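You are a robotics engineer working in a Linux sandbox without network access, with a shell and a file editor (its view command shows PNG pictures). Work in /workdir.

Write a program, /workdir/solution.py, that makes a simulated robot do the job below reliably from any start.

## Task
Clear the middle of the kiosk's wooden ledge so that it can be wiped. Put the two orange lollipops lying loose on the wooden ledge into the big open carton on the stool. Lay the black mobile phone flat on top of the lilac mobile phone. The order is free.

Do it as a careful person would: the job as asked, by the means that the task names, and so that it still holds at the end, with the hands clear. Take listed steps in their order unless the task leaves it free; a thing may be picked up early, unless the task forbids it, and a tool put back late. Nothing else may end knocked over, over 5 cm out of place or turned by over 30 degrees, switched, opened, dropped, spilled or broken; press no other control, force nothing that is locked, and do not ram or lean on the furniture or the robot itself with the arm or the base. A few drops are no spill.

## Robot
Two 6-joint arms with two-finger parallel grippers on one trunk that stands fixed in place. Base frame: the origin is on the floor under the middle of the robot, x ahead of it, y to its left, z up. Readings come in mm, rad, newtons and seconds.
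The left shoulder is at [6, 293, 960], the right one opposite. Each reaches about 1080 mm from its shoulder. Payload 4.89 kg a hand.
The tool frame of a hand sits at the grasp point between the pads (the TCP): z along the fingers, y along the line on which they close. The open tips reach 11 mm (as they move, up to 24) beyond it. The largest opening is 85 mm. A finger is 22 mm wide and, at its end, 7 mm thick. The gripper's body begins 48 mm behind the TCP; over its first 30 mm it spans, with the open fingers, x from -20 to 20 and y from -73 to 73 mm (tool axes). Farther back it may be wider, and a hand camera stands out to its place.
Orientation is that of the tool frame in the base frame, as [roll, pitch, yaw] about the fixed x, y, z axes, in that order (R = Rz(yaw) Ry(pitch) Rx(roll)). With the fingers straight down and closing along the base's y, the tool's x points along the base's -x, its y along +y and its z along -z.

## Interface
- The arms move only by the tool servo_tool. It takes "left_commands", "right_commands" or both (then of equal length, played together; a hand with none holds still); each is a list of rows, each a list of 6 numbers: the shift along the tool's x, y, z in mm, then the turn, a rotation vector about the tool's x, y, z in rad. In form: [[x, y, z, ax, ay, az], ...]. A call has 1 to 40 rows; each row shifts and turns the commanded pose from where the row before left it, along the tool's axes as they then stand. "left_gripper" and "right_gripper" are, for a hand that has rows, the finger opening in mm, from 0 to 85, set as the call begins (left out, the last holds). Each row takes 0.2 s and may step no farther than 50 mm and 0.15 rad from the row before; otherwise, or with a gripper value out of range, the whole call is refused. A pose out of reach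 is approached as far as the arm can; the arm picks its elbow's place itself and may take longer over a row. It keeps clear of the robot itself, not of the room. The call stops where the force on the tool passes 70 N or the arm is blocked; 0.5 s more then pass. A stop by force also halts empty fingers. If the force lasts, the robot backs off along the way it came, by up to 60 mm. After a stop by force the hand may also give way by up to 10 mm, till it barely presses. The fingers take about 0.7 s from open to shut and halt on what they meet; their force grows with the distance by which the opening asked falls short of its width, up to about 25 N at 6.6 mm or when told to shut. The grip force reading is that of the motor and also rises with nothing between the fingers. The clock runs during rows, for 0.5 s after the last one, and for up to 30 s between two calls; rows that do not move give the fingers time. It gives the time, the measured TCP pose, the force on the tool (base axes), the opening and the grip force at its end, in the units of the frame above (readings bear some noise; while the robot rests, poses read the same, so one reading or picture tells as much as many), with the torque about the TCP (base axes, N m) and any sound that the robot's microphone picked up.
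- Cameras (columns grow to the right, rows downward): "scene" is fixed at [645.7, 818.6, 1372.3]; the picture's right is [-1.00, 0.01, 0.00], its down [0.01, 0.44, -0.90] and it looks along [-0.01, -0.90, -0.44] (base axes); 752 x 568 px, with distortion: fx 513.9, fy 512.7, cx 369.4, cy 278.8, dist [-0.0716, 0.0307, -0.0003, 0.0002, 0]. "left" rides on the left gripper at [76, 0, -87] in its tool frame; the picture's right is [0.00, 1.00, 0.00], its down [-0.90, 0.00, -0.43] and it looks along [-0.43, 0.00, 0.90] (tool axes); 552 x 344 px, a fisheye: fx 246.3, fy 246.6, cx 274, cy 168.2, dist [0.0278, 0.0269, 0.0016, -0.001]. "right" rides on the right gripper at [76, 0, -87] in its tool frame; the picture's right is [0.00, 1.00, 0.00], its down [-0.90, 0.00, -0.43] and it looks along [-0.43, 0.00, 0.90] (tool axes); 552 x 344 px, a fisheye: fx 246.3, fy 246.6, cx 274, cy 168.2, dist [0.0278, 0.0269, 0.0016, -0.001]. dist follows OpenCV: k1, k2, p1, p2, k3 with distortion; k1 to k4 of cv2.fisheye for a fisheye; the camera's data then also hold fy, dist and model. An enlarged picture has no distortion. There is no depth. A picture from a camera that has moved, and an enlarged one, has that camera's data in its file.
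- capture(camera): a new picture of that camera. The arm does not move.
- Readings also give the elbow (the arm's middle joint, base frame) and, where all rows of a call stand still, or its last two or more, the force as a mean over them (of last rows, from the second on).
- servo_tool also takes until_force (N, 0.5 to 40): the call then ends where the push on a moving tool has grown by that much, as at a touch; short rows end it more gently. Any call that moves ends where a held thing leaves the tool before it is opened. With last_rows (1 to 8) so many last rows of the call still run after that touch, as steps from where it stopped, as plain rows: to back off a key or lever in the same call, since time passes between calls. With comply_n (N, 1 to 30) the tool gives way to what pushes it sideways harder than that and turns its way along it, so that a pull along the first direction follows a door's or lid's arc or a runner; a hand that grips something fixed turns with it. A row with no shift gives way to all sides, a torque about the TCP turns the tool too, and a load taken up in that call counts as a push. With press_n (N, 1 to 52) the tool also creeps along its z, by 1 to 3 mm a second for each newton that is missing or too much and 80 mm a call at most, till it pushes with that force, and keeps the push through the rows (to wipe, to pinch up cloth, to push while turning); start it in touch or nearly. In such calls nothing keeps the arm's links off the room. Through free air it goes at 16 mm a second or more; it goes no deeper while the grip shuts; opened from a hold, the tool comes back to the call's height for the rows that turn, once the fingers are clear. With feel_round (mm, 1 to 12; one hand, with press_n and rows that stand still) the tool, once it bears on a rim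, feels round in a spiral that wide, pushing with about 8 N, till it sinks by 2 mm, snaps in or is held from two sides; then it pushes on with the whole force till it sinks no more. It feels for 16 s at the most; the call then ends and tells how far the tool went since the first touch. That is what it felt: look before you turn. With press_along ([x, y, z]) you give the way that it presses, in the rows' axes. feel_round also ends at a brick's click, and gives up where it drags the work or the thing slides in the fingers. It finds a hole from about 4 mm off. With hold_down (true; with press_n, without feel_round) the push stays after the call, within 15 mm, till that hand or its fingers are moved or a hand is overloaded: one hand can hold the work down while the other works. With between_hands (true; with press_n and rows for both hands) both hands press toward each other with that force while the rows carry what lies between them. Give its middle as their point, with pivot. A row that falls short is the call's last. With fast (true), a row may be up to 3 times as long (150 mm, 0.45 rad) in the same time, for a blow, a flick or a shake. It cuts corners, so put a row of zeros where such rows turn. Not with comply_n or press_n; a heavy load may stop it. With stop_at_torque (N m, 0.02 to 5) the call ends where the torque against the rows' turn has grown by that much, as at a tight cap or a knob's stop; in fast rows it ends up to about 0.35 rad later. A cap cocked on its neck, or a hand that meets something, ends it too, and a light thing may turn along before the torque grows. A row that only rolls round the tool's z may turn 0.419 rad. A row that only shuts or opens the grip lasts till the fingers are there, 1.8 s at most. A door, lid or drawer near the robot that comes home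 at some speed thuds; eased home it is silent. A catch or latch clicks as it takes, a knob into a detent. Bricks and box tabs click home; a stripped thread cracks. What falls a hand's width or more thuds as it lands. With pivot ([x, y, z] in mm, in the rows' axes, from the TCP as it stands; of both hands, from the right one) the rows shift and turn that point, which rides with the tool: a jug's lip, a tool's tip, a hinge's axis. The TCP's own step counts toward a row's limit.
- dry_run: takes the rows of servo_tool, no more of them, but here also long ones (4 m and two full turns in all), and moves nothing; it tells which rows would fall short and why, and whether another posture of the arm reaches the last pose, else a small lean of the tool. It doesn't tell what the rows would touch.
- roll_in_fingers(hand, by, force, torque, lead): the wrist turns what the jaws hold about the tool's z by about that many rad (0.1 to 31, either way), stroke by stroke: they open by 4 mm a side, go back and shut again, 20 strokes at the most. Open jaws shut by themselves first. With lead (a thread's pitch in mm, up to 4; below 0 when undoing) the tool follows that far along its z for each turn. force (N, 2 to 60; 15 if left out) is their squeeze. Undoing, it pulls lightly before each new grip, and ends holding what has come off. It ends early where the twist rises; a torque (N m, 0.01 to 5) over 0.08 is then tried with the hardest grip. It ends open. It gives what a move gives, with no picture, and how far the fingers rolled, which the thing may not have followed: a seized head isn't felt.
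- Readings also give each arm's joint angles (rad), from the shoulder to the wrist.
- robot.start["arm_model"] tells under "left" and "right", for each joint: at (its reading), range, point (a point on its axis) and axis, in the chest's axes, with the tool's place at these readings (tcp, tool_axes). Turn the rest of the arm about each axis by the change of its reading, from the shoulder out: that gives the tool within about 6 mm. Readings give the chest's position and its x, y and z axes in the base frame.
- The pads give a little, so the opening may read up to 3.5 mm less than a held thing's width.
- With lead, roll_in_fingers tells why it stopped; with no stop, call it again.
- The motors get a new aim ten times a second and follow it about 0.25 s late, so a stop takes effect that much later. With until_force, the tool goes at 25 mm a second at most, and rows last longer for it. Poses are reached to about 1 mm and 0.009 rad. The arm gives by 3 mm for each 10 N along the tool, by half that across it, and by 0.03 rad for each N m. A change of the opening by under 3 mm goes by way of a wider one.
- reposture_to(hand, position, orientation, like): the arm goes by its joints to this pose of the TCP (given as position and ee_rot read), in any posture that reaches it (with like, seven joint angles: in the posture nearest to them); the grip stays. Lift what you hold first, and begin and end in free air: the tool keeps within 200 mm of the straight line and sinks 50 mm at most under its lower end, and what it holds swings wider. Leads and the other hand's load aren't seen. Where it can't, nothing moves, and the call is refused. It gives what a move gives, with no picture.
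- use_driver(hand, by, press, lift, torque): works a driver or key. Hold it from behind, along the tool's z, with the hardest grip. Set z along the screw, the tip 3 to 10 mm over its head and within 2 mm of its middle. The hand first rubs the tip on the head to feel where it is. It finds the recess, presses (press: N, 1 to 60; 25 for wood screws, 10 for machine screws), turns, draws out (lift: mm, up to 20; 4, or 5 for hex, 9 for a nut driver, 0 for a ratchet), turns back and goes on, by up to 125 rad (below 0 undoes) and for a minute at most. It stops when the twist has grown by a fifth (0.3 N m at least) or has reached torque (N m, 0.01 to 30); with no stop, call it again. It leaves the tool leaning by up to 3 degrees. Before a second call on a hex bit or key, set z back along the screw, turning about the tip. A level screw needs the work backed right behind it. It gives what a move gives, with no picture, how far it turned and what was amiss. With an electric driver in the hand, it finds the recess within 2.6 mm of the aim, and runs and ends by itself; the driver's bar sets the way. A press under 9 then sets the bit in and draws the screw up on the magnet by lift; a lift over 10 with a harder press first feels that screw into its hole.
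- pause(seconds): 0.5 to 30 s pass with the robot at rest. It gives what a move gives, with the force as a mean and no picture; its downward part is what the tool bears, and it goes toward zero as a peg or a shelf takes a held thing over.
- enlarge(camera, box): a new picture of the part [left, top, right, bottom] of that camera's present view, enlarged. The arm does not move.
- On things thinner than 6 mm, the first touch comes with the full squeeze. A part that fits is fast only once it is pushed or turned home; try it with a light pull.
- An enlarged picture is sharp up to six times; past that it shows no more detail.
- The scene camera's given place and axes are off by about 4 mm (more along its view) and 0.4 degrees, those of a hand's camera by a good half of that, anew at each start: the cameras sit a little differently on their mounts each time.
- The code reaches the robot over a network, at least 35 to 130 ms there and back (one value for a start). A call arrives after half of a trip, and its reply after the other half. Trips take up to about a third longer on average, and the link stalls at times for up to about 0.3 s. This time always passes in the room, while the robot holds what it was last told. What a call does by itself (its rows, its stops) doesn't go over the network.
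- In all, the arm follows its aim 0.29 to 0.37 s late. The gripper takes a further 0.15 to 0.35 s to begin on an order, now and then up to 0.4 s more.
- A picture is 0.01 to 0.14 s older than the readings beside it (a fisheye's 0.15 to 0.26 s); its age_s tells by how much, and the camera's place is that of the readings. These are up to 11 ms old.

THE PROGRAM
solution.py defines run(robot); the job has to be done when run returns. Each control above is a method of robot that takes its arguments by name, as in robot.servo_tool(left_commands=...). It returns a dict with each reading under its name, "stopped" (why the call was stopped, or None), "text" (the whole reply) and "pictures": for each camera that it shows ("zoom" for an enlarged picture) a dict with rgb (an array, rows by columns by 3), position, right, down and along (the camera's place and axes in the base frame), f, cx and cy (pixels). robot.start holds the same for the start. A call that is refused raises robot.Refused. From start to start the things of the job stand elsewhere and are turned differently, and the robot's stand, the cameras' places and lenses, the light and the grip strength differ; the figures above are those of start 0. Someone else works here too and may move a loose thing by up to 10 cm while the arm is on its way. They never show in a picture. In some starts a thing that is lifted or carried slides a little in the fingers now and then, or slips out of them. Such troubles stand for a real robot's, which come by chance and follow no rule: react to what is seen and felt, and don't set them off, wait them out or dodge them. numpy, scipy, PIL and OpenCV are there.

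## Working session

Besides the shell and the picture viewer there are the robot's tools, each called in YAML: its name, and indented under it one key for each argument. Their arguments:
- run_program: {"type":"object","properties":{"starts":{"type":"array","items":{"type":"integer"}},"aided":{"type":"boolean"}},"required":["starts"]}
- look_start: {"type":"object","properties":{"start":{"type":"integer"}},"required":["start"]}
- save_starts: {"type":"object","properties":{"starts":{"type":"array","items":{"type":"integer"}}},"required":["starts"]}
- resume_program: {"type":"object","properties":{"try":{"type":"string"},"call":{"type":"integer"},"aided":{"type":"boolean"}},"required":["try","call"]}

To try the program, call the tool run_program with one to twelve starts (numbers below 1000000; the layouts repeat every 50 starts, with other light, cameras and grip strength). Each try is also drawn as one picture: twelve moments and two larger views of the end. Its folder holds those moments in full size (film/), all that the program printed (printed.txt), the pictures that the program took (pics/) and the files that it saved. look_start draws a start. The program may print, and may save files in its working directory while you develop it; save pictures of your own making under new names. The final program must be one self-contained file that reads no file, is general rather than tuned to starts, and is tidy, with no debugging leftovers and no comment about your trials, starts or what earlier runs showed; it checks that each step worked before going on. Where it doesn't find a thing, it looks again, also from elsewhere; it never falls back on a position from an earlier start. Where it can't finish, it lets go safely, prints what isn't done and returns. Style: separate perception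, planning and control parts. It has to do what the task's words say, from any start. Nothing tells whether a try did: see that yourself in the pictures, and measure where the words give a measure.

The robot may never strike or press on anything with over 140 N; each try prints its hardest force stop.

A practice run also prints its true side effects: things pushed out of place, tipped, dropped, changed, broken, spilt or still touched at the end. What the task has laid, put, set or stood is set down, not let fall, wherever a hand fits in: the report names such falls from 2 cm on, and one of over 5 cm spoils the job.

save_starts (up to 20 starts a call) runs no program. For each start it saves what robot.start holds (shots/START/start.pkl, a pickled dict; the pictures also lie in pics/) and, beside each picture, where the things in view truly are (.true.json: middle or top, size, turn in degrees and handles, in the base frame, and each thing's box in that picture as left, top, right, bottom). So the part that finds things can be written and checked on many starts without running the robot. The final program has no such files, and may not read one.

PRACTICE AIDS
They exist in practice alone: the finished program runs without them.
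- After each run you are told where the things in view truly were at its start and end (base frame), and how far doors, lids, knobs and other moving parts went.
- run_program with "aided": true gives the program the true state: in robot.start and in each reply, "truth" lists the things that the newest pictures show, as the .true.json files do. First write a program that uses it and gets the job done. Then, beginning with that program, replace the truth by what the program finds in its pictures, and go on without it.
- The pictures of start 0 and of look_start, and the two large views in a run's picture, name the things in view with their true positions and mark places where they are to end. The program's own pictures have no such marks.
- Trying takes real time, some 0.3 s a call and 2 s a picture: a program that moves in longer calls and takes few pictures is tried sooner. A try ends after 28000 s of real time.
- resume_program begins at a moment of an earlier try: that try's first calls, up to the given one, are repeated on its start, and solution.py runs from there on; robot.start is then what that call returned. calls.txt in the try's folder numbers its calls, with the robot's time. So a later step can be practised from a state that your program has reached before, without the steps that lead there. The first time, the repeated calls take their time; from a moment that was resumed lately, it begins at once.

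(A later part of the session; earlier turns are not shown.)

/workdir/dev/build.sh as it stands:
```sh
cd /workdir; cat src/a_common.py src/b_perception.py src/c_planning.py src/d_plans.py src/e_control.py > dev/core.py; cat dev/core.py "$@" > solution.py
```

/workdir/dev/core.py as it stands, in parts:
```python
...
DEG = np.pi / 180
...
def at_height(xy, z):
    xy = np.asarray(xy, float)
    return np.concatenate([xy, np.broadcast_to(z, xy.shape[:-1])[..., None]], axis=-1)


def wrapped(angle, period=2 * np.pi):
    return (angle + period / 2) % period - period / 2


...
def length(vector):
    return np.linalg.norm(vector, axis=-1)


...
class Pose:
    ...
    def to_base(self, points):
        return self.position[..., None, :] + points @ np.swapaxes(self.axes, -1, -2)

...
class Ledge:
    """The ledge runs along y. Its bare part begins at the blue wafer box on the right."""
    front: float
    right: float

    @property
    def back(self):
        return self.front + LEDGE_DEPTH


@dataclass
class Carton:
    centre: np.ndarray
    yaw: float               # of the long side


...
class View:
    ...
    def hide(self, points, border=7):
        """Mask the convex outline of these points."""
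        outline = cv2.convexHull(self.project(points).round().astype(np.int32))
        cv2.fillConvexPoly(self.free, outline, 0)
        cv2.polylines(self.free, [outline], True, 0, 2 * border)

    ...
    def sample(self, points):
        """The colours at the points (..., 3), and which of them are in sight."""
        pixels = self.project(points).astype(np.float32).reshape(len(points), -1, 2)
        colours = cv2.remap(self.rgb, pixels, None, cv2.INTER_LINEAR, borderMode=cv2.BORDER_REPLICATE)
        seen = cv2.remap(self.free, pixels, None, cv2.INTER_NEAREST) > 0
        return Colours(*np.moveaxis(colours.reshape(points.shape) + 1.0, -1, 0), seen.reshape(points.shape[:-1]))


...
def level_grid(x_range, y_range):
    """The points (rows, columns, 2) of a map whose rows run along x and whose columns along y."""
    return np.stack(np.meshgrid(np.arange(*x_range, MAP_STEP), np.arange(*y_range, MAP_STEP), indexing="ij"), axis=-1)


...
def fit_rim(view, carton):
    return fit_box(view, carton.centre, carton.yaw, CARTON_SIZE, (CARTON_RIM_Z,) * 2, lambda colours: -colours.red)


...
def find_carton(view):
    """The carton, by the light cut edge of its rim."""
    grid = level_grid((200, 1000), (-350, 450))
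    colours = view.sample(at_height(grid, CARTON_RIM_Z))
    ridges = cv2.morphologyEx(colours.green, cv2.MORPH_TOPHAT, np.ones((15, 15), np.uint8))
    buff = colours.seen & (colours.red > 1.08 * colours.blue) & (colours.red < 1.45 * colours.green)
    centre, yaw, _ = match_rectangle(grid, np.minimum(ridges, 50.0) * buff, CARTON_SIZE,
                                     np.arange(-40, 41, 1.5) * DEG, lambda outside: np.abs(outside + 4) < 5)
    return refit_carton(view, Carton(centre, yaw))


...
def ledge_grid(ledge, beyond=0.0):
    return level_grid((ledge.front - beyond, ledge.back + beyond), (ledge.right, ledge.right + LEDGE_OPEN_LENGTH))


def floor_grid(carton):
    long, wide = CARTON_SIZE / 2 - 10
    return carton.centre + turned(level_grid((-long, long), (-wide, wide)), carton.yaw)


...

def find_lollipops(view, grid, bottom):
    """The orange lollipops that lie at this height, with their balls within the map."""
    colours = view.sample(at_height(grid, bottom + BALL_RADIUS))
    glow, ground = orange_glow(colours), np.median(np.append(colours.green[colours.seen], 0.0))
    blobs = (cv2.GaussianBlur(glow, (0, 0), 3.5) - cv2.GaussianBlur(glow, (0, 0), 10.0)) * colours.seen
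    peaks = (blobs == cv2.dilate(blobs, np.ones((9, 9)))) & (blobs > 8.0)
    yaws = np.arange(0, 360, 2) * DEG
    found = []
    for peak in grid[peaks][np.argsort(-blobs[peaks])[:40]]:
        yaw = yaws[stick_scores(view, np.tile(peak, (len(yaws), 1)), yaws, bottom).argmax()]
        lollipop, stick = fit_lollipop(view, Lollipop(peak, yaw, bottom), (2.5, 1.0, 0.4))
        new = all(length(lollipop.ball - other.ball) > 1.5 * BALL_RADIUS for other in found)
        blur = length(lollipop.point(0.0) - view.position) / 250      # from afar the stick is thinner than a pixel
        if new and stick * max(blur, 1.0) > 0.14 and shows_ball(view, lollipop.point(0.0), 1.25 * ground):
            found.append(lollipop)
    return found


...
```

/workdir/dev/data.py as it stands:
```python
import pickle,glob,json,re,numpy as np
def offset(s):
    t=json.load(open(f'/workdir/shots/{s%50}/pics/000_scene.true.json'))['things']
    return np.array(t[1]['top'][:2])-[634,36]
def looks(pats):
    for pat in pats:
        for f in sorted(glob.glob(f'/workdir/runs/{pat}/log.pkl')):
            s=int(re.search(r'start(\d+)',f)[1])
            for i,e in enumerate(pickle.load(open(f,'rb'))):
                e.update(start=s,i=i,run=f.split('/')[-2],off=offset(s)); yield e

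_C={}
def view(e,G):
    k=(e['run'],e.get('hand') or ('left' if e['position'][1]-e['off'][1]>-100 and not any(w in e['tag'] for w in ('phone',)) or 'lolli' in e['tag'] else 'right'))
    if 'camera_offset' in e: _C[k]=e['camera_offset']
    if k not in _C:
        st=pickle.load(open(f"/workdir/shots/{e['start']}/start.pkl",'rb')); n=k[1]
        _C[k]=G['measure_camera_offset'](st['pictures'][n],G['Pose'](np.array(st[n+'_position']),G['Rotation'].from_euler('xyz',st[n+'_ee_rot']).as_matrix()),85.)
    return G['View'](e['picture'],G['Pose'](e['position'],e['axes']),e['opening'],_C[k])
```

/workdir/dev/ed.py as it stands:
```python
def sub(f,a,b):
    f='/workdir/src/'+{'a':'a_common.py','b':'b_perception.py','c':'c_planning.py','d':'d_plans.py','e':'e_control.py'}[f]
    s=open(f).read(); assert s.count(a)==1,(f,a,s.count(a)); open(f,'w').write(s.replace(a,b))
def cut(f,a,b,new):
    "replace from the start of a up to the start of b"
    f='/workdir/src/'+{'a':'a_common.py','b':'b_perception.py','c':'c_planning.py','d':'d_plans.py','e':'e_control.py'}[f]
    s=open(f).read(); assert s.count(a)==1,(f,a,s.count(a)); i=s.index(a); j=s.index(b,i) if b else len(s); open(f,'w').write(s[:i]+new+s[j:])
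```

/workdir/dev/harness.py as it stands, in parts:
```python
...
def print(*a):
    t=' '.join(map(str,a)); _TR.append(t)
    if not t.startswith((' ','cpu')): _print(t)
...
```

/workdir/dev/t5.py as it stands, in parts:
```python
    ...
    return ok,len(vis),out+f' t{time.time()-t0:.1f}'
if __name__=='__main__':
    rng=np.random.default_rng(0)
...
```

```bash
cd /workdir && cat dev/lg.py; cat dev/cart.py; python3 dev/lg.py /tmp/v.png 2 750 031_start209:0,1,2 031_start159:0
```

```text
import sys,pickle,cv2,numpy as np
# usage: lg.py out cols width run:idx,idx ...
out,cols,w=sys.argv[1],int(sys.argv[2]),int(sys.argv[3]); ims=[]
for a in sys.argv[4:]:
    r,ii=a.split(':'); L=pickle.load(open(f'runs/{r}/log.pkl','rb'))
    for i in (range(len(L)) if ii=='all' else map(int,ii.split(','))):
        e=L[i]; im=np.asarray(e['picture']['rgb'])[...,::-1].astype(np.uint8).copy()
        im=cv2.resize(im,(w,im.shape[0]*w//im.shape[1]),interpolation=cv2.INTER_CUBIC if w>im.shape[1] else cv2.INTER_AREA)
        cv2.putText(im,f'{r}:{i} {e["tag"]}',(3,12),0,.4,(0,255,255)); ims.append(im)
        z=e['axes'][:,2]
        if ii!='all': print(r,i,e['position'].round(),'lean',round(np.degrees(np.arccos(-z[2]))),'head',round(np.degrees(np.arctan2(z[1],z[0]))),'y',e['axes'][:,1].round(2),'cam',np.round(e['picture']['position']))
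while len(ims)%cols: ims.append(ims[0]*0)
cv2.imwrite(out,np.vstack([np.hstack(ims[k:k+cols]) for k in range(0,len(ims),cols)]))
import sys; sys.path.insert(0,'dev'); import data,numpy as np
last={}
for e in data.looks(sys.argv[1:]):
    for t in e['truth']:
        if t['name'] in ('big carton','beige rag','blue wafer carton'):
            k=(e['run'],t['name'],'top' in t); p=np.array(t.get('centre',t.get('top')))
            if k in last and np.abs(p-last[k][0]).max()>2.5: print(e['run'],t['name'],last[k][1],'->',e['i'],e['tag'].split('<')[1],p-last[k][0])
            if k not in last or np.abs(p-last[k][0]).max()>2.5: last[k]=[p,e['i']]
            last[k][1]=e['i']
031_start209 0 [ 628.   50. 1211.] lean 25 head 0 y [ 0. -1.  0.] cam [ 660.   50. 1322.]
031_start209 1 [ 530.  118. 1240.] lean 25 head 0 y [ 0. -1. -0.] cam [ 562.  117. 1351.]
031_start209 2 [ 588.  -40. 1178.] lean 25 head 0 y [ 0. -1. -0.] cam [ 619.  -40. 1289.]
031_start159 0 [ 629.   49. 1209.] lean 25 head 0 y [ 0. -1.  0.] cam [ 661.   50. 1320.]
```

View /tmp/v.png

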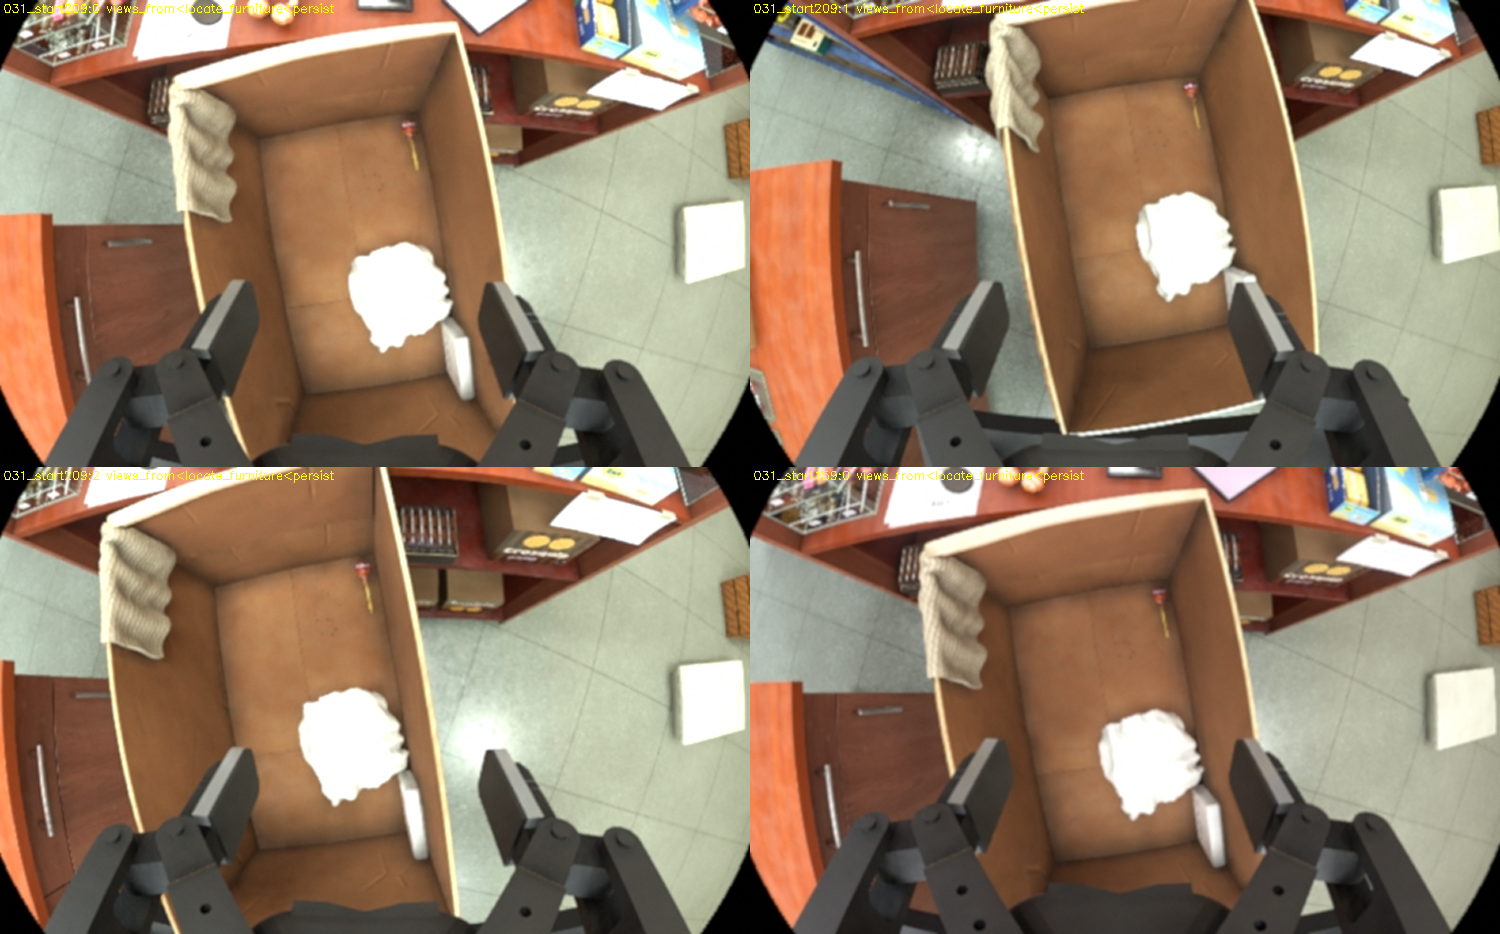

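```bash
cd /workdir && cat > dev/t22.py <<'EOF'
import sys; sys.path.insert(0,'dev')
exec(open('dev/core.py').read())
import data
np.set_printoptions(precision=2,suppress=True,linewidth=170)
seen={}
for e in data.looks(['02[0-9]_*','031_*','01[5-9]_*']):
    k=(e['start'],e.get('hand'))
    if 'survey_ledge' in e['tag'] and k not in seen and k[1]:
        v=data.view(e,globals()); o=e['off']
        g=level_grid((860+o[0],1030+o[0]),(-150+o[1],80+o[1])); c=v.sample(at_height(g,930.)); w=c.wooden
        g2=level_grid((900+o[0],1000+o[0]),(-265+o[1],-225+o[1])); c2=v.sample(at_height(g2,939.))
        seen[k]=[np.median(x[w]) for x in (c.red,c.green,c.blue)]+[np.median(x) for x in (c2.red,c2.green,c2.blue)]
for h in ('left','right'):
    a=np.array([[k[0],*v] for k,v in seen.items() if k[1]==h]); a=a[np.argsort(a[:,1])]
    print(h,len(a)); print(a[[0,1,2,len(a)//2,-3,-2,-1]].round()); r=a[:,1]/a[:,2]; b=a[:,3]/a[:,2]; print('r/g',np.percentile(r,[0,5,50,95,100]),'b/g',np.percentile(b,[0,5,50,95,100]))
for e in data.looks(['031_start209']):
    if e['i']<3:
        v=data.view(e,globals()); f=fit_rim(v,Carton(np.array([547,20.])+e['off'],9.8*DEG)); print(f)
        g=level_grid((910,950),(-50,100)); c=v.sample(at_height(g,930.)); w=c.wooden; print([np.median(x[w]) for x in (c.red,c.green,c.blue)])
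EOF
python3 dev/t22.py
```

```text
left 66
[[111. 103.  54.  42. 159. 134. 149.]
 [101. 126.  69.  53. 189. 155. 171.]
 [ 28. 128.  66.  49. 188. 161. 178.]
 [214. 158.  85.  65. 216. 184. 201.]
 [166. 190. 103.  80. 256. 237. 255.]
 [115. 193. 106.  83. 256. 245. 256.]
 [ 25. 201. 105.  78. 256. 245. 255.]]
r/g [1.69 1.75 1.86 1.99 2.04] b/g [0.69 0.72 0.77 0.82 0.83]
right 60
[[ 20. 117.  58.  40. 157. 130. 138.]
 [  6. 119.  56.  39. 159. 129. 137.]
 [ 58. 125.  64.  47. 171. 148. 167.]
 [116. 157.  78.  55. 203. 167. 176.]
 [ 27. 194.  95.  70. 249. 200. 215.]
 [159. 196. 105.  80. 201. 112.  86.]
 [ 23. 199. 105.  76. 256. 230. 245.]]
r/g [1.78 1.83 1.93 2.07 2.13] b/g [0.67 0.69 0.74 0.79 0.79]
BoxFit(centre=array([599.56,  69.99]), yaw=np.float64(0.16883998526444496), in_sight=np.float64(840.0), borne_out=array([320.,   0.,   0., 272.]))
[np.float32(229.104), np.float32(136.42969), np.float32(101.493164)]
BoxFit(centre=array([597.81,  70.95]), yaw=np.float64(0.15908322213058723), in_sight=np.float64(936.0), borne_out=array([ 52., 228.,   0., 420.]))
[np.float32(nan), np.float32(nan), np.float32(nan)]
BoxFit(centre=array([599.25,  70.37]), yaw=np.float64(0.16657556293095396), in_sight=np.float64(896.0), borne_out=array([160.,  12.,   0., 404.]))
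[np.float32(nan), np.float32(nan), np.float32(nan)]
numpy/_core/fromnumeric.py:3860: RuntimeWarning: Mean of empty slice.
  return _methods._mean(a, axis=axis, dtype=dtype,
numpy/_core/_methods.py:144: RuntimeWarning: invalid value encountered in divide
  ret = ret.dtype.type(ret / rcount)
```

```bash
cd /workdir && cat > dev/stress.py <<'EOF'
# usage: stress.py 'fn,fn' 'gains' runglob...   gain = wood red level; optional cast as level:r:b ; level 0 = unchanged
import sys; sys.path.insert(0,'dev')
exec(open('dev/core.py').read())
import data,itertools,collections,warnings,time
warnings.simplefilter('ignore')
G=globals()
def un(x):
    if isinstance(x,tuple) and len(x)==2 and isinstance(x[0],str): return G[x[0]](**x[1])
    if isinstance(x,list): return [un(a) for a in x]
    return x
def level(e):
    v=data.view(e,G); o=e['off']
    g=level_grid((860+o[0],1030+o[0]),(-150+o[1],80+o[1])); c=v.sample(at_height(g,930.)); w=c.wooden
    return np.array([np.median(x[w]) for x in (c.red,c.green,c.blue)])
def same(a,b):
    if isinstance(b,list): return len(a)==len(b) and all(any(length(x.ball-y.ball)<5 and abs(wrapped(x.yaw-y.yaw))<.15 or (x.bottom<900 and length(x.ball-y.ball)<15) for y in b) for x in a)
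    if a is None or b is None: return a is b
    if isinstance(b,(Phone,Carton)): return length(a.centre-b.centre)<3 and abs(wrapped(a.yaw-b.yaw,np.pi))<(.03 if isinstance(b,Phone) else .012)
    if isinstance(b,Ledge): return abs(a.front-b.front)<5 and abs(a.right-b.right)<3
    return bool(a)==bool(b)
def changed(e,lv,spec):
    if spec[0]==0: return e
    t=spec[0]*np.array([1,1/1.9,.755/1.9]); gain=t/lv*[spec[1],1,spec[2]] if len(spec)>1 else spec[0]/lv[0]
    return {**e,'picture':{**e['picture'],'rgb':np.clip(np.asarray(e['picture']['rgb'])*gain,0,255).round().astype(np.uint8)}}
def cases(fns,pats):
    for run,es in itertools.groupby(data.looks(pats),key=lambda e:e['run']):
        es=list(es); lv={}
        for e in es:
            if 'survey_ledge' in e['tag'] and e['hand'] not in lv: lv[e['hand']]=level(e)
        for e in es:
            o=e['off']
            for n,a,r in e['found']:
                if n not in fns or e['hand'] not in lv: continue
                a=un(a); r=un(r)
                if n=='find_lollipops': a[0]=ledge_grid(Ledge(850+o[0],-308+o[1])) if a[1]>900 else floor_grid(Carton(np.array([547,20.])+o,9.8*DEG))
                yield e,lv[e['hand']],n,a,r
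if __name__=='__main__':
    fns=sys.argv[1].split(','); specs=[tuple(map(float,s.split(':'))) for s in sys.argv[2].split(',')]
    tot=collections.Counter(); bad=collections.defaultdict(list)
    for e,lv,n,a,r in cases(fns,sys.argv[3:]):
        k=n+('' if n!='find_lollipops' else str(int(a[1])))
        for s in specs:
            x=G[n](data.view(changed(e,lv,s),G),*a); tot[k,s]+=1
            if not same(x,r): bad[k,s].append(f"{e['run'][1:3]}_{e['start']}:{e['i']}"+(f'({len(x)}/{len(r)})' if isinstance(x,list) else '-' if not x else '~'))
    for k in sorted(tot): print(*k,f'{len(bad[k])}/{tot[k]}',*bad[k][:6])
EOF
time (python3 dev/stress.py find_carton,refit_carton,shows_carton,find_ledge,find_lilac_phone,find_black_phone,shows_phone,lilac_phone_has_moved 95,120,200,220,245 '026_*' > /tmp/a.txt & python3 dev/stress.py find_lollipops,shows_lollipop 95,120,200,220,245 '026_*' > /tmp/b.txt; wait; cat /tmp/a.txt /tmp/b.txt)
```

```text
find_black_phone (95.0,) 0/79
find_black_phone (120.0,) 0/79
find_black_phone (200.0,) 0/79
find_black_phone (220.0,) 0/79
find_black_phone (245.0,) 0/79
find_carton (95.0,) 0/12
find_carton (120.0,) 0/12
find_carton (200.0,) 2/12 26_56:0- 26_77:0-
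find_carton (220.0,) 4/12 26_56:0- 26_58:0- 26_59:0- 26_77:0-
find_carton (245.0,) 9/12 26_56:0- 26_58:0- 26_59:0- 26_60:0- 26_61:0- 26_62:0-
find_ledge (95.0,) 2/12 26_56:1- 26_69:1-
find_ledge (120.0,) 0/12
find_ledge (200.0,) 0/12
find_ledge (220.0,) 0/12
find_ledge (245.0,) 0/12
find_lilac_phone (95.0,) 4/79 26_60:17- 26_60:20- 26_66:17- 26_66:20-
find_lilac_phone (120.0,) 0/79
find_lilac_phone (200.0,) 3/79 26_59:13- 26_60:8- 26_60:13-
find_lilac_phone (220.0,) 32/79 26_56:3- 26_56:8- 26_56:13- 26_58:3~ 26_58:8~ 26_58:13~
find_lilac_phone (245.0,) 53/79 26_56:3- 26_56:8- 26_56:13- 26_58:3- 26_58:8- 26_58:13-
lilac_phone_has_moved (95.0,) 6/12 26_56:23~ 26_58:25~ 26_60:24~ 26_61:26~ 26_69:25~ 26_70:23~
lilac_phone_has_moved (120.0,) 7/12 26_56:23~ 26_58:25~ 26_60:24~ 26_61:26~ 26_66:24~ 26_69:25~
lilac_phone_has_moved (200.0,) 8/12 26_56:23~ 26_58:25~ 26_60:24~ 26_61:26~ 26_66:24~ 26_69:25~
lilac_phone_has_moved (220.0,) 8/12 26_56:23~ 26_58:25~ 26_60:24~ 26_61:26~ 26_66:24~ 26_69:25~
lilac_phone_has_moved (245.0,) 8/12 26_56:23~ 26_58:25~ 26_60:24~ 26_61:26~ 26_66:24~ 26_69:25~
refit_carton (95.0,) 0/40
refit_carton (120.0,) 0/40
refit_carton (200.0,) 0/40
refit_carton (220.0,) 0/40
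refit_carton (245.0,) 6/40 26_58:2- 26_58:12- 26_62:7~ 26_63:7~ 26_63:12~ 26_75:2-
shows_carton (95.0,) 2/25 26_61:11~ 26_75:6-
shows_carton (120.0,) 2/25 26_61:11~ 26_75:6-
shows_carton (200.0,) 2/25 26_61:11~ 26_75:6-
shows_carton (220.0,) 2/25 26_61:11~ 26_75:6-
shows_carton (245.0,) 7/25 26_58:6- 26_61:6- 26_61:11~ 26_61:19- 26_75:6- 26_75:11-
shows_phone (95.0,) 3/58 26_59:16- 26_62:16- 26_77:19-
shows_phone (120.0,) 1/58 26_77:19-
shows_phone (200.0,) 0/58
shows_phone (220.0,) 0/58
shows_phone (245.0,) 1/58 26_77:19-
find_lollipops684 (95.0,) 1/40 26_61:12(1/0)
find_lollipops684 (120.0,) 1/40 26_61:12(1/0)
find_lollipops684 (200.0,) 2/40 26_61:12(1/0) 26_63:12(1/2)
find_lollipops684 (220.0,) 11/40 26_56:12(1/2) 26_58:12(0/2) 26_59:7(0/1) 26_59:12(1/2) 26_60:7(0/1) 26_60:12(1/2)
find_lollipops684 (245.0,) 23/40 26_56:7(0/1) 26_56:12(0/2) 26_58:7(0/1) 26_58:12(0/2) 26_59:7(0/1) 26_59:12(0/2)
find_lollipops930 (95.0,) 0/79
find_lollipops930 (120.0,) 0/79
find_lollipops930 (200.0,) 2/79 26_61:16(0/1) 26_77:3(1/2)
find_lollipops930 (220.0,) 18/79 26_56:3(1/2) 26_58:3(1/2) 26_59:3(1/2) 26_60:3(1/2) 26_60:8(0/1) 26_61:3(1/2)
find_lollipops930 (245.0,) 24/79 26_56:3(0/2) 26_56:8(0/1) 26_58:3(0/2) 26_58:8(0/1) 26_59:3(0/2) 26_59:8(0/1)
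shows_lollipop (95.0,) 0/50
shows_lollipop (120.0,) 0/50
shows_lollipop (200.0,) 0/50
shows_lollipop (220.0,) 0/50
shows_lollipop (245.0,) 0/50
real	4m46.903s
user	8m13.751s
sys	0m11.960s
```

save_starts:
  starts: [209,250,251,252,253,254,255,256,257,258,259,260,261,262,263,264,265,266,267,268]

```text
shots/209: start.pkl, pics/000_scene.true.json, pics/000_right.true.json, pics/000_left.true.json
shots/250: start.pkl, pics/000_scene.true.json, pics/000_right.true.json, pics/000_left.true.json
shots/251: start.pkl, pics/000_scene.true.json, pics/000_right.true.json, pics/000_left.true.json
shots/252: start.pkl, pics/000_scene.true.json, pics/000_right.true.json, pics/000_left.true.json
shots/253: start.pkl, pics/000_scene.true.json, pics/000_right.true.json, pics/000_left.true.json
shots/254: start.pkl, pics/000_scene.true.json, pics/000_right.true.json, pics/000_left.true.json
shots/255: start.pkl, pics/000_scene.true.json, pics/000_right.true.json, pics/000_left.true.json
shots/256: start.pkl, pics/000_scene.true.json, pics/000_right.true.json, pics/000_left.true.json
shots/257: start.pkl, pics/000_scene.true.json, pics/000_right.true.json, pics/000_left.true.json
shots/258: start.pkl, pics/000_scene.true.json, pics/000_right.true.json, pics/000_left.true.json
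shots/259: start.pkl, pics/000_scene.true.json, pics/000_right.true.json, pics/000_left.true.json
shots/260: start.pkl, pics/000_scene.true.json, pics/000_right.true.json, pics/000_left.true.json
shots/261: start.pkl, pics/000_scene.true.json, pics/000_right.true.json, pics/000_left.true.json
shots/262: start.pkl, pics/000_scene.true.json, pics/000_right.true.json, pics/000_left.true.json
shots/263: start.pkl, pics/000_scene.true.json, pics/000_right.true.json, pics/000_left.true.json
shots/264: start.pkl, pics/000_scene.true.json, pics/000_right.true.json, pics/000_left.true.json
shots/265: start.pkl, pics/000_scene.true.json, pics/000_right.true.json, pics/000_left.true.json
shots/266: start.pkl, pics/000_scene.true.json, pics/000_right.true.json, pics/000_left.true.json
shots/267: start.pkl, pics/000_scene.true.json, pics/000_right.true.json, pics/000_left.true.json
shots/268: start.pkl, pics/000_scene.true.json, pics/000_right.true.json, pics/000_left.true.json
```

```bash
cd /workdir && ls shots | wc -l; df -h . | tail -1; python3 - <<'EOF'
import cv2,numpy as np
ims=[[cv2.imread(f'shots/{s}/pics/000_{c}.png') for s in (209,25,9)] for c in ('left','right')]
cv2.imwrite('/tmp/v.png',np.vstack([np.hstack(r) for r in ims]))
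EOF
```

```text
50
/dev/vda        252G  3.8G   78G   5% /
```

View /tmp/v.png

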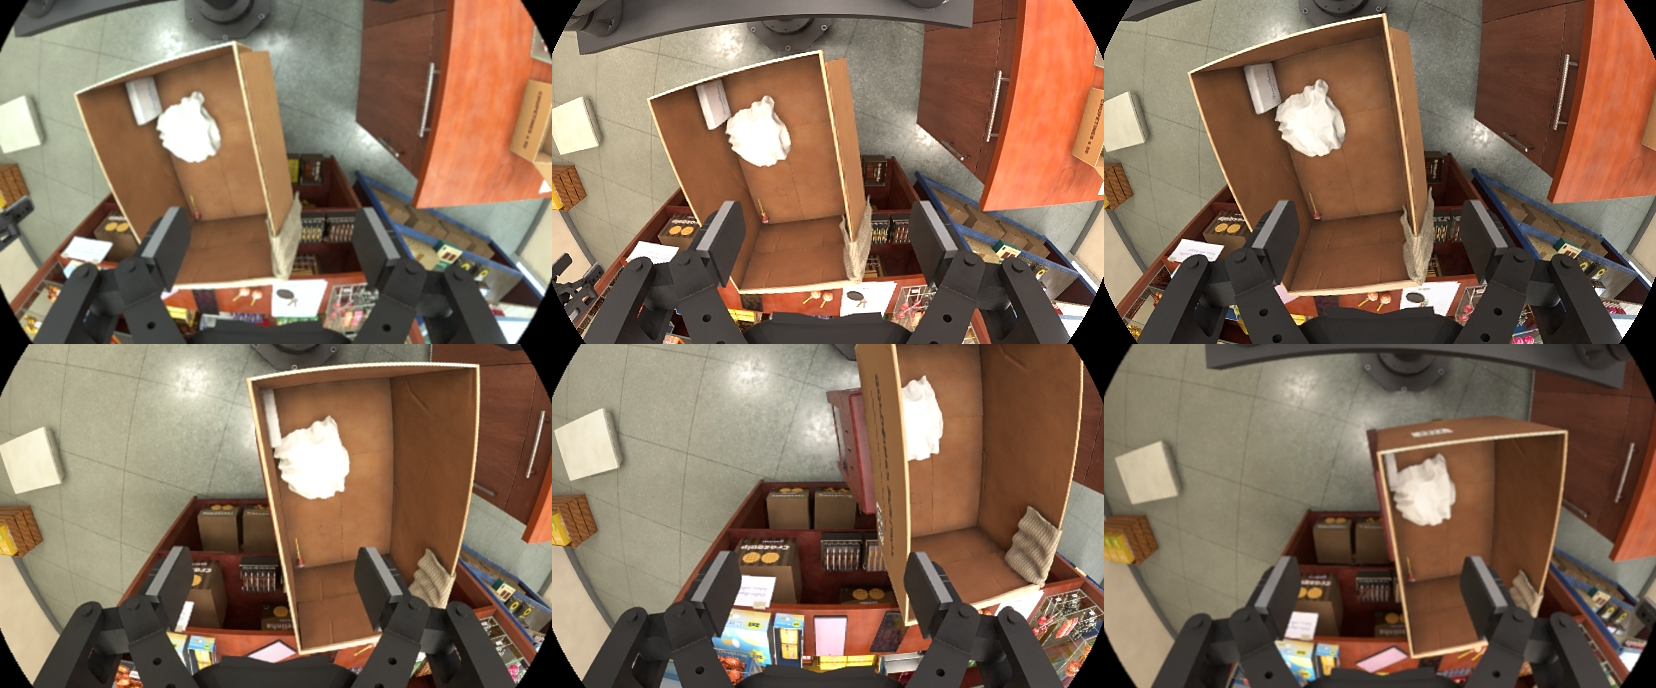

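save_starts:
  starts: [300,301,302,303,304,305,306,307,308,309,310,311,312,313,314,315,316,317,318,319]

```text
shots/300: start.pkl, pics/000_scene.true.json, pics/000_right.true.json, pics/000_left.true.json
shots/301: start.pkl, pics/000_scene.true.json, pics/000_right.true.json, pics/000_left.true.json
shots/302: start.pkl, pics/000_scene.true.json, pics/000_right.true.json, pics/000_left.true.json
shots/303: start.pkl, pics/000_scene.true.json, pics/000_right.true.json, pics/000_left.true.json
shots/304: start.pkl, pics/000_scene.true.json, pics/000_right.true.json, pics/000_left.true.json
shots/305: start.pkl, pics/000_scene.true.json, pics/000_right.true.json, pics/000_left.true.json
shots/306: start.pkl, pics/000_scene.true.json, pics/000_right.true.json, pics/000_left.true.json
shots/307: start.pkl, pics/000_scene.true.json, pics/000_right.true.json, pics/000_left.true.json
shots/308: start.pkl, pics/000_scene.true.json, pics/000_right.true.json, pics/000_left.true.json
shots/309: start.pkl, pics/000_scene.true.json, pics/000_right.true.json, pics/000_left.true.json
shots/310: start.pkl, pics/000_scene.true.json, pics/000_right.true.json, pics/000_left.true.json
shots/311: start.pkl, pics/000_scene.true.json, pics/000_right.true.json, pics/000_left.true.json
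shots/312: start.pkl, pics/000_scene.true.json, pics/000_right.true.json, pics/000_left.true.json
shots/313: start.pkl, pics/000_scene.true.json, pics/000_right.true.json, pics/000_left.true.json
shots/314: start.pkl, pics/000_scene.true.json, pics/000_right.true.json, pics/000_left.true.json
shots/315: start.pkl, pics/000_scene.true.json, pics/000_right.true.json, pics/000_left.true.json
shots/316: start.pkl, pics/000_scene.true.json, pics/000_right.true.json, pics/000_left.true.json
shots/317: start.pkl, pics/000_scene.true.json, pics/000_right.true.json, pics/000_left.true.json
shots/318: start.pkl, pics/000_scene.true.json, pics/000_right.true.json, pics/000_left.true.json
shots/319: start.pkl, pics/000_scene.true.json, pics/000_right.true.json, pics/000_left.true.json
```

save_starts:
  starts: [320,321,322,323,324,325,326,327,328,329,370,371,372,373,374,375,376,377,378,379]

```text
shots/320: start.pkl, pics/000_scene.true.json, pics/000_right.true.json, pics/000_left.true.json
shots/321: start.pkl, pics/000_scene.true.json, pics/000_right.true.json, pics/000_left.true.json
shots/322: start.pkl, pics/000_scene.true.json, pics/000_right.true.json, pics/000_left.true.json
shots/323: start.pkl, pics/000_scene.true.json, pics/000_right.true.json, pics/000_left.true.json
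shots/324: start.pkl, pics/000_scene.true.json, pics/000_right.true.json, pics/000_left.true.json
shots/325: start.pkl, pics/000_scene.true.json, pics/000_right.true.json, pics/000_left.true.json
shots/326: start.pkl, pics/000_scene.true.json, pics/000_right.true.json, pics/000_left.true.json
shots/327: start.pkl, pics/000_scene.true.json, pics/000_right.true.json, pics/000_left.true.json
shots/328: start.pkl, pics/000_scene.true.json, pics/000_right.true.json, pics/000_left.true.json
shots/329: start.pkl, pics/000_scene.true.json, pics/000_right.true.json, pics/000_left.true.json
shots/370: start.pkl, pics/000_scene.true.json, pics/000_right.true.json, pics/000_left.true.json
shots/371: start.pkl, pics/000_scene.true.json, pics/000_right.true.json, pics/000_left.true.json
shots/372: start.pkl, pics/000_scene.true.json, pics/000_right.true.json, pics/000_left.true.json
shots/373: start.pkl, pics/000_scene.true.json, pics/000_right.true.json, pics/000_left.true.json
shots/374: start.pkl, pics/000_scene.true.json, pics/000_right.true.json, pics/000_left.true.json
shots/375: start.pkl, pics/000_scene.true.json, pics/000_right.true.json, pics/000_left.true.json
shots/376: start.pkl, pics/000_scene.true.json, pics/000_right.true.json, pics/000_left.true.json
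shots/377: start.pkl, pics/000_scene.true.json, pics/000_right.true.json, pics/000_left.true.json
shots/378: start.pkl, pics/000_scene.true.json, pics/000_right.true.json, pics/000_left.true.json
shots/379: start.pkl, pics/000_scene.true.json, pics/000_right.true.json, pics/000_left.true.json
```

save_starts:
  starts: [350,351,352,353,354,355,356,357,358,359,360,361,362,363,364,365,366,367,368,369]

```text
shots/350: start.pkl, pics/000_scene.true.json, pics/000_right.true.json, pics/000_left.true.json
shots/351: start.pkl, pics/000_scene.true.json, pics/000_right.true.json, pics/000_left.true.json
shots/352: start.pkl, pics/000_scene.true.json, pics/000_right.true.json, pics/000_left.true.json
shots/353: start.pkl, pics/000_scene.true.json, pics/000_right.true.json, pics/000_left.true.json
shots/354: start.pkl, pics/000_scene.true.json, pics/000_right.true.json, pics/000_left.true.json
shots/355: start.pkl, pics/000_scene.true.json, pics/000_right.true.json, pics/000_left.true.json
shots/356: start.pkl, pics/000_scene.true.json, pics/000_right.true.json, pics/000_left.true.json
shots/357: start.pkl, pics/000_scene.true.json, pics/000_right.true.json, pics/000_left.true.json
shots/358: start.pkl, pics/000_scene.true.json, pics/000_right.true.json, pics/000_left.true.json
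shots/359: start.pkl, pics/000_scene.true.json, pics/000_right.true.json, pics/000_left.true.json
shots/360: start.pkl, pics/000_scene.true.json, pics/000_right.true.json, pics/000_left.true.json
shots/361: start.pkl, pics/000_scene.true.json, pics/000_right.true.json, pics/000_left.true.json
shots/362: start.pkl, pics/000_scene.true.json, pics/000_right.true.json, pics/000_left.true.json
shots/363: start.pkl, pics/000_scene.true.json, pics/000_right.true.json, pics/000_left.true.json
shots/364: start.pkl, pics/000_scene.true.json, pics/000_right.true.json, pics/000_left.true.json
shots/365: start.pkl, pics/000_scene.true.json, pics/000_right.true.json, pics/000_left.true.json
shots/366: start.pkl, pics/000_scene.true.json, pics/000_right.true.json, pics/000_left.true.json
shots/367: start.pkl, pics/000_scene.true.json, pics/000_right.true.json, pics/000_left.true.json
shots/368: start.pkl, pics/000_scene.true.json, pics/000_right.true.json, pics/000_left.true.json
shots/369: start.pkl, pics/000_scene.true.json, pics/000_right.true.json, pics/000_left.true.json
```

```bash
cd /workdir && cat > dev/gains.py <<'EOF'
import cv2,numpy as np,os
np.set_printoptions(precision=2,suppress=True,linewidth=170)
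for c in ('left','right'):
    a=[]
    for s in os.listdir('shots'):
        im=cv2.imread(f'shots/{s}/pics/000_{c}.png')[...,::-1].astype(float)
        f=im[318:340,240:320].mean((0,1))
        g=im.mean(2)[20:200,120:430]; sh=np.abs(cv2.Laplacian(g,cv2.CV_64F)).mean()/np.abs(cv2.Laplacian(cv2.GaussianBlur(g,(0,0),2),cv2.CV_64F)).mean()
        a.append([int(s),im[:,80:-80].mean(),f[0]/f[1],f[2]/f[1],sh])
    a=np.array(a)
    for k,n in ((1,'mean'),(2,'r/g'),(3,'b/g'),(4,'sharp')):
        o=a[np.argsort(a[:,k])]; print(c,n,np.percentile(a[:,k],[0,2,10,25,50,75,90,98,100]),'low',o[:4,0].astype(int),'high',o[-6:,0].astype(int))
    print({s:round(a[a[:,0]==s][0,1]) for s in (209,25,28,23,20,6)})
EOF
python3 dev/gains.py
```

```text
left mean [ 73.7   76.1   79.83  84.65  90.74  99.41 104.07 115.06 123.92] low [325 265 368 306] high [313 209 371 375 320 379]
left r/g [0.97 0.99 1.03 1.06 1.09 1.14 1.2  1.24 1.29] low [373 353 267 363] high [255 265  12 364 262  13]
left b/g [0.75 0.8  0.87 0.92 0.94 0.97 0.99 1.02 1.04] low [369 255  23 371] high [313 316 267   2 261 374]
left sharp [ 4.19  4.54  4.95  5.35  6.21  7.14  8.06  9.16 11.41] low [ 21 326 255 358] high [253 309 260   5  20 366]
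{209: 111, 25: 109, 28: 80, 23: 104, 20: 77, 6: 88}
right mean [ 75.43  77.84  87.32  92.66 100.16 106.04 115.83 124.7  130.81] low [358 304   6 360] high [377 371   5 305  23 362]
right r/g [0.91 0.99 1.02 1.04 1.07 1.13 1.18 1.29 1.41] low [313 372  10 366] high [312 262 369  15 306   9]
right b/g [0.55 0.59 0.67 0.76 0.89 0.95 0.97 1.   1.05] low [369 329 353   7] high [328 366 351 259 313 372]
right sharp [4.39 4.53 4.76 5.18 5.95 7.03 8.18 9.07 9.58] low [252 260 256   3] high [309  23 323 369 329 259]
{209: 109, 25: 111, 28: 95, 23: 129, 20: 79, 6: 78}
```

```bash
cd /workdir && python3 - <<'EOF'
import sys; sys.path.insert(0,'dev')
from ed import *
sub('b',"""    @property
    def lilac(self):""","""    @property
    def overexposed(self):
        return self.seen & (np.minimum(self.red, self.green) > 225)

    @property
    def buff(self):
        return self.overexposed | (self.seen & (self.red > 1.08 * self.blue) & (self.red < 1.45 * self.green))

    @property
    def lilac(self):""")
sub('b',"""    buff = colours.seen & (colours.red > 1.08 * colours.blue) & (colours.red < 1.45 * colours.green)
""","")
sub('b',"np.minimum(ridges, 50.0) * buff,","np.minimum(ridges, 50.0) * colours.buff,")
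s=open('dev/data.py').read()
s=s.replace("    return G['View'](e['picture'],G['Pose'](e['position'],e['axes']),e['opening'],_C[k])","""    p=G['Pose'](e['position'],e['axes']); v=G['View'](e['picture'],p,e['opening'],_C[k])
    if e.get('load') is not None and np.shape(e['load'])[-1:]==(4,): v.hide(p.to_base(G['sphere_outline'](e['load'])))
    return v""")
open('dev/data.py','w').write(s)
EOF
sh dev/build.sh dev/harness.py
```

```text
(no output)
```

run_program:
  starts: [379,320,375,209,362,325,358]
  aided: true

```text
start 379: the program ran to its end; ended at 223 s after 110 calls; force stops 0; side effects: none; picture: runs/036_start379/film.png
truly, at the start (base frame, mm): lollipop middle [934.0, 191.0, 939.0], turned -15.0 degrees; big carton top [634.0, 86.0, 684.0], turned -80.0 degrees; lollipop middle [915.0, 147.0, 939.0], turned -30.0 degrees; mobile phone middle [972.0, -57.0, 934.0], turned 12.0 degrees; mobile phone middle [945.0, -195.0, 934.0], turned -90.0 degrees; beige rag middle [702.0, 279.0, 923.0], its own corners [[626.0, 315.0, 807.0], [615.0, 233.0, 904.0], [774.0, 249.0, 879.0], [789.0, 299.0, 844.0]], 24% lying open
truly, at the end (base frame, mm): lollipop middle [668.0, 98.0, 694.0], turned 9.0 degrees; mobile phone middle [947.0, -190.0, 943.0], turned -90.0 degrees; mobile phone middle [945.0, -195.0, 934.0], turned -90.0 degrees; wrapped bonbon middle [896.0, -406.0, 1305.0], turned 90.0 degrees; wrapped bonbon middle [896.0, -389.0, 1192.0], turned -95.0 degrees; beige rag middle [702.0, 279.0, 923.0], its own corners [[626.0, 315.0, 807.0], [615.0, 233.0, 904.0], [774.0, 249.0, 879.0], [789.0, 299.0, 844.0]], 24% lying open; wrapped bonbon middle [903.0, -430.0, 1283.0], turned -54.0 degrees; wrapped bonbon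 middle [915.0, -395.0, 1283.0], turned 0.0 degrees; wrapped bonbon middle [911.0, -379.0, 1166.0], turned 179.0 degrees; lollipop middle [929.0, 452.0, 1145.0], turned 16.0 degrees; wrapped bonbon middle [934.0, -427.0, 1304.0], turned 25.0 degrees; wrapped bonbon middle [933.0, -398.0, 1189.0], turned 157.0 degrees; lollipop middle [935.0, 485.0, 1124.0], turned 22.0 degrees
truly, parts that move: brass door key turns from -35 (shut) to 100 (open) degrees: -0 at the start, -0 to -0 on the way, -0 at the end; steel door key turns from -35 (shut) to 100 (open) degrees: 0 at the start, 0 to 0 on the way, 0 at the end
Done: the middle of the ledge is clear.

start 320: the program ran to its end; ended at 189 s after 97 calls; force stops 0; side effects: none; picture: runs/036_start320/film.png
truly, at the start (base frame, mm): lollipop middle [984.0, 141.0, 939.0], turned -15.0 degrees; big carton top [684.0, 36.0, 684.0], turned -80.0 degrees; lollipop middle [965.0, 97.0, 939.0], turned -30.0 degrees; mobile phone middle [998.0, -89.0, 934.0], turned 87.0 degrees; mobile phone middle [995.0, -245.0, 934.0], turned -90.0 degrees; beige rag middle [752.0, 229.0, 923.0], its own corners [[676.0, 265.0, 807.0], [665.0, 183.0, 904.0], [824.0, 199.0, 879.0], [839.0, 249.0, 844.0]], 24% lying open
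truly, at the end (base frame, mm): lollipop middle [700.0, 50.0, 694.0], turned 75.0 degrees; mobile phone middle [997.0, -245.0, 943.0], turned 84.0 degrees; mobile phone middle [995.0, -245.0, 934.0], turned -90.0 degrees
truly, parts that move: brass door key turns from -35 (shut) to 100 (open) degrees: -0 at the start, -0 to -0 on the way, -0 at the end; steel door key turns from -35 (shut) to 100 (open) degrees: 0 at the start, 0 to 0 on the way, 0 at the end
Done: the middle of the ledge is clear.

start 375: the program ran to its end; ended at 192 s after 97 calls; force stops 0; side effects: none; picture: runs/036_start375/film.png
truly, at the start (base frame, mm): lollipop middle [934.0, 191.0, 939.0], turned -15.0 degrees; big carton top [634.0, 86.0, 684.0], turned -80.0 degrees; lollipop middle [915.0, 148.0, 939.0], turned -30.0 degrees; mobile phone middle [939.0, -46.0, 934.0], turned -97.0 degrees; mobile phone middle [945.0, -195.0, 934.0], turned -90.0 degrees
truly, at the end (base frame, mm): mobile phone middle [945.0, -194.0, 943.0], turned -92.0 degrees; mobile phone middle [945.0, -195.0, 934.0], turned -90.0 degrees; wrapped bonbon middle [896.0, -406.0, 1305.0], turned 90.0 degrees; wrapped bonbon middle [894.0, -469.0, 1279.0], turned -90.0 degrees; beige rag middle [702.0, 279.0, 923.0], its own corners [[626.0, 315.0, 807.0], [615.0, 233.0, 904.0], [774.0, 249.0, 879.0], [789.0, 300.0, 844.0]], 24% lying open; wrapped bonbon middle [896.0, -389.0, 1192.0], turned -95.0 degrees; wrapped bonbon middle [903.0, -430.0, 1283.0], turned -54.0 degrees; wrapped bonbon middle [898.0, -440.0, 1193.0], turned -87.0 degrees; lollipop middle [937.0, 463.0, 1251.0], turned 3.0 degrees; wrapped bonbon middle [900.0, -426.0, 1166.0], turned 101.0 degrees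; wrapped bonbon middle [915.0, -395.0, 1283.0], turned 0.0 degrees; lollipop middle [931.0, 471.0, 1238.0], turned -35.0 degrees; wrapped bonbon middle [911.0, -379.0, 1166.0], turned 179.0 degrees; lollipop middle [929.0, 452.0, 1145.0], turned 16.0 degrees; wrapped bonbon middle [911.0, -488.0, 1169.0], turned -3.0 degrees; lollipop middle [956.0, 464.0, 1224.0], turned 25.0 degrees
truly, parts that move: brass door key turns from -35 (shut) to 100 (open) degrees: -0 at the start, -0 to -0 on the way, -0 at the end; steel door key turns from -35 (shut) to 100 (open) degrees: 0 at the start, 0 to 0 on the way, 0 at the end
Done: the middle of the ledge is clear.

start 209: the program ran to its end; ended at 313 s after 162 calls; force stops 0; side effects: none; picture: runs/036_start209/film.png
truly, at the start (base frame, mm): lollipop middle [984.0, 191.0, 939.0], turned -15.0 degrees; big carton top [684.0, 86.0, 684.0], turned -80.0 degrees; lollipop middle [965.0, 147.0, 939.0], turned -30.0 degrees; mobile phone middle [1022.0, 30.0, 934.0], turned 88.0 degrees; mobile phone middle [989.0, -127.0, 934.0], turned -139.0 degrees
truly, at the end (base frame, mm): lollipop middle [688.0, 72.0, 694.0], turned 81.0 degrees; mobile phone middle [988.0, -126.0, 943.0], turned 50.0 degrees; mobile phone middle [989.0, -127.0, 934.0], turned -139.0 degrees; beige rag middle [752.0, 279.0, 923.0], its own corners [[676.0, 315.0, 807.0], [665.0, 233.0, 904.0], [824.0, 249.0, 879.0], [839.0, 299.0, 844.0]], 24% lying open
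truly, parts that move: brass door key turns from -35 (shut) to 100 (open) degrees: -0 at the start, -0 to -0 on the way, -0 at the end; steel door key turns from -35 (shut) to 100 (open) degrees: 0 at the start, 0 to 0 on the way, 0 at the end
Setback: the thing is no longer where it was seen
Done: the middle of the ledge is clear.

start 362: the program ran to its end; ended at 228 s after 112 calls; force stops 0; side effects: none; picture: runs/036_start362/film.png
truly, at the start (base frame, mm): lollipop middle [984.0, 141.0, 939.0], turned -15.0 degrees; big carton top [684.0, 36.0, 684.0], turned -80.0 degrees; lollipop middle [965.0, 98.0, 939.0], turned -30.0 degrees; mobile phone middle [994.0, -72.0, 934.0], turned -149.0 degrees; mobile phone middle [995.0, -245.0, 934.0], turned -90.0 degrees
truly, at the end (base frame, mm): lollipop middle [699.0, 52.0, 694.0], turned 75.0 degrees; lollipop middle [726.0, -14.0, 694.0], turned 37.0 degrees; mobile phone middle [996.0, -244.0, 943.0], turned -94.0 degrees; mobile phone middle [995.0, -245.0, 934.0], turned -90.0 degrees
truly, parts that move: brass door key turns from -35 (shut) to 100 (open) degrees: -0 at the start, -0 to -0 on the way, -0 at the end; steel door key turns from -35 (shut) to 100 (open) degrees: 0 at the start, 0 to 0 on the way, 0 at the end
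Done: the middle of the ledge is clear.

start 325: the program ran to its end; ended at 202 s after 106 calls; force stops 0; side effects: none; picture: runs/036_start325/film.png
truly, at the start (base frame, mm): lollipop middle [934.0, 191.0, 939.0], turned -15.0 degrees; big carton top [634.0, 86.0, 684.0], turned -80.0 degrees; lollipop middle [915.0, 147.0, 939.0], turned -30.0 degrees; mobile phone middle [939.0, -46.0, 934.0], turned -97.0 degrees; mobile phone middle [945.0, -195.0, 934.0], turned -90.0 degrees; wrapped bonbon middle [896.0, -389.0, 1192.0], turned -95.0 degrees; wrapped bonbon middle [911.0, -379.0, 1166.0], turned 179.0 degrees; wrapped bonbon middle [896.0, -406.0, 1305.0], turned 90.0 degrees; wrapped bonbon middle [900.0, -427.0, 1166.0], turned 101.0 degrees; left carton flap middle [230.0, 1000.0, 1035.0], turned to 112.1 degrees (shut 0.0, open 200.0); wrapped bonbon middle [898.0, -440.0, 1193.0], turned -87.0 degrees; right carton flap middle [470.0, 1000.0, 1035.0], turned to 112.1 degrees (shut 0.0, open 200.0); wrapped bonbon middle [915.0, -395.0, 1283.0], turned 0.0 degrees; wrapped bonbon middle [903.0, -430.0, 1283.0], turned -54.0 degrees
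truly, at the end (base frame, mm): mobile phone middle [946.0, -194.0, 943.0], turned -92.0 degrees; mobile phone middle [945.0, -195.0, 934.0], turned -90.0 degrees; wrapped bonbon middle [896.0, -406.0, 1305.0], turned 90.0 degrees; wrapped bonbon middle [894.0, -469.0, 1279.0], turned -90.0 degrees; wrapped bonbon middle [896.0, -389.0, 1192.0], turned -95.0 degrees; beige rag middle [702.0, 279.0, 923.0], its own corners [[626.0, 315.0, 807.0], [615.0, 233.0, 904.0], [774.0, 249.0, 879.0], [789.0, 299.0, 844.0]], 24% lying open; wrapped bonbon middle [903.0, -430.0, 1283.0], turned -54.0 degrees; wrapped bonbon middle [898.0, -440.0, 1193.0], turned -87.0 degrees; wrapped bonbon middle [900.0, -427.0, 1166.0], turned 101.0 degrees; lollipop middle [937.0, 463.0, 1251.0], turned 3.0 degrees; wrapped bonbon middle [915.0, -395.0, 1283.0], turned 0.0 degrees; lollipop middle [931.0, 470.0, 1238.0], turned -35.0 degrees; wrapped bonbon middle [911.0, -379.0, 1166.0], turned 179.0 degrees; lollipop middle [929.0, 452.0, 1145.0], turned 16.0 degrees; wrapped bonbon middle [934.0, -427.0, 1304.0], turned 25.0 degrees; wrapped bonbon middle [933.0, -398.0, 1189.0], turned 157.0 degrees
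truly, parts that move: left carton flap turns from 0 (shut) to 200 (open) degrees: 112.1 at the start, 112.1 to 112.1 on the way, 112.1 at the end; right carton flap turns from 0 (shut) to 200 (open) degrees: 112.1 at the start, 112.1 to 112.1 on the way, 112.1 at the end; brass door key turns from -35 (shut) to 100 (open) degrees: -0 at the start, -0 to -0 on the way, -0 at the end; steel door key turns from -35 (shut) to 100 (open) degrees: 0 at the start, 0 to 0 on the way, 0 at the end
Setback: a finger came down on something
Done: the middle of the ledge is clear.

start 358: the program ran to its end; ended at 224 s after 110 calls; force stops 0; side effects: none; picture: runs/036_start358/film.png
truly, at the start (base frame, mm): lollipop middle [934.0, 141.0, 939.0], turned -15.0 degrees; big carton top [634.0, 36.0, 684.0], turned -80.0 degrees; lollipop middle [915.0, 98.0, 939.0], turned -30.0 degrees; mobile phone middle [928.0, -89.0, 934.0], turned -171.0 degrees; mobile phone middle [945.0, -245.0, 934.0], turned -90.0 degrees
truly, at the end (base frame, mm): mobile phone middle [947.0, -246.0, 943.0], turned 88.0 degrees; mobile phone middle [945.0, -245.0, 934.0], turned -90.0 degrees; wrapped bonbon middle [896.0, -456.0, 1305.0], turned 90.0 degrees; wrapped bonbon middle [896.0, -439.0, 1192.0], turned -95.0 degrees; lollipop middle [937.0, 413.0, 1251.0], turned 3.0 degrees; lollipop middle [931.0, 421.0, 1238.0], turned -35.0 degrees; wrapped bonbon middle [903.0, -480.0, 1283.0], turned -54.0 degrees; wrapped bonbon middle [894.0, -519.0, 1279.0], turned -90.0 degrees; wrapped bonbon middle [898.0, -490.0, 1193.0], turned -87.0 degrees; beige rag middle [702.0, 229.0, 923.0], its own corners [[626.0, 265.0, 807.0], [615.0, 183.0, 904.0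], [774.0, 199.0, 879.0], [789.0, 250.0, 844.0]], 24% lying open; wrapped bonbon middle [915.0, -445.0, 1283.0], turned 0.0 degrees; wrapped bonbon middle [911.0, -429.0, 1166.0], turned 179.0 degrees; lollipop middle [939.0, 498.0, 1237.0], turned 0.0 degrees; lollipop middle [932.0, 531.0, 1263.0], turned 18.0 degrees; lollipop middle [929.0, 402.0, 1145.0], turned 16.0 degrees; lollipop middle [956.0, 414.0, 1224.0], turned 25.0 degrees
truly, parts that move: brass door key turns from -35 (shut) to 100 (open) degrees: -0 at the start, -0 to -0 on the way, -0 at the end; steel door key turns from -35 (shut) to 100 (open) degrees: 0 at the start, 0 to 0 on the way, 0 at the end
Done: the middle of the ledge is clear.
```

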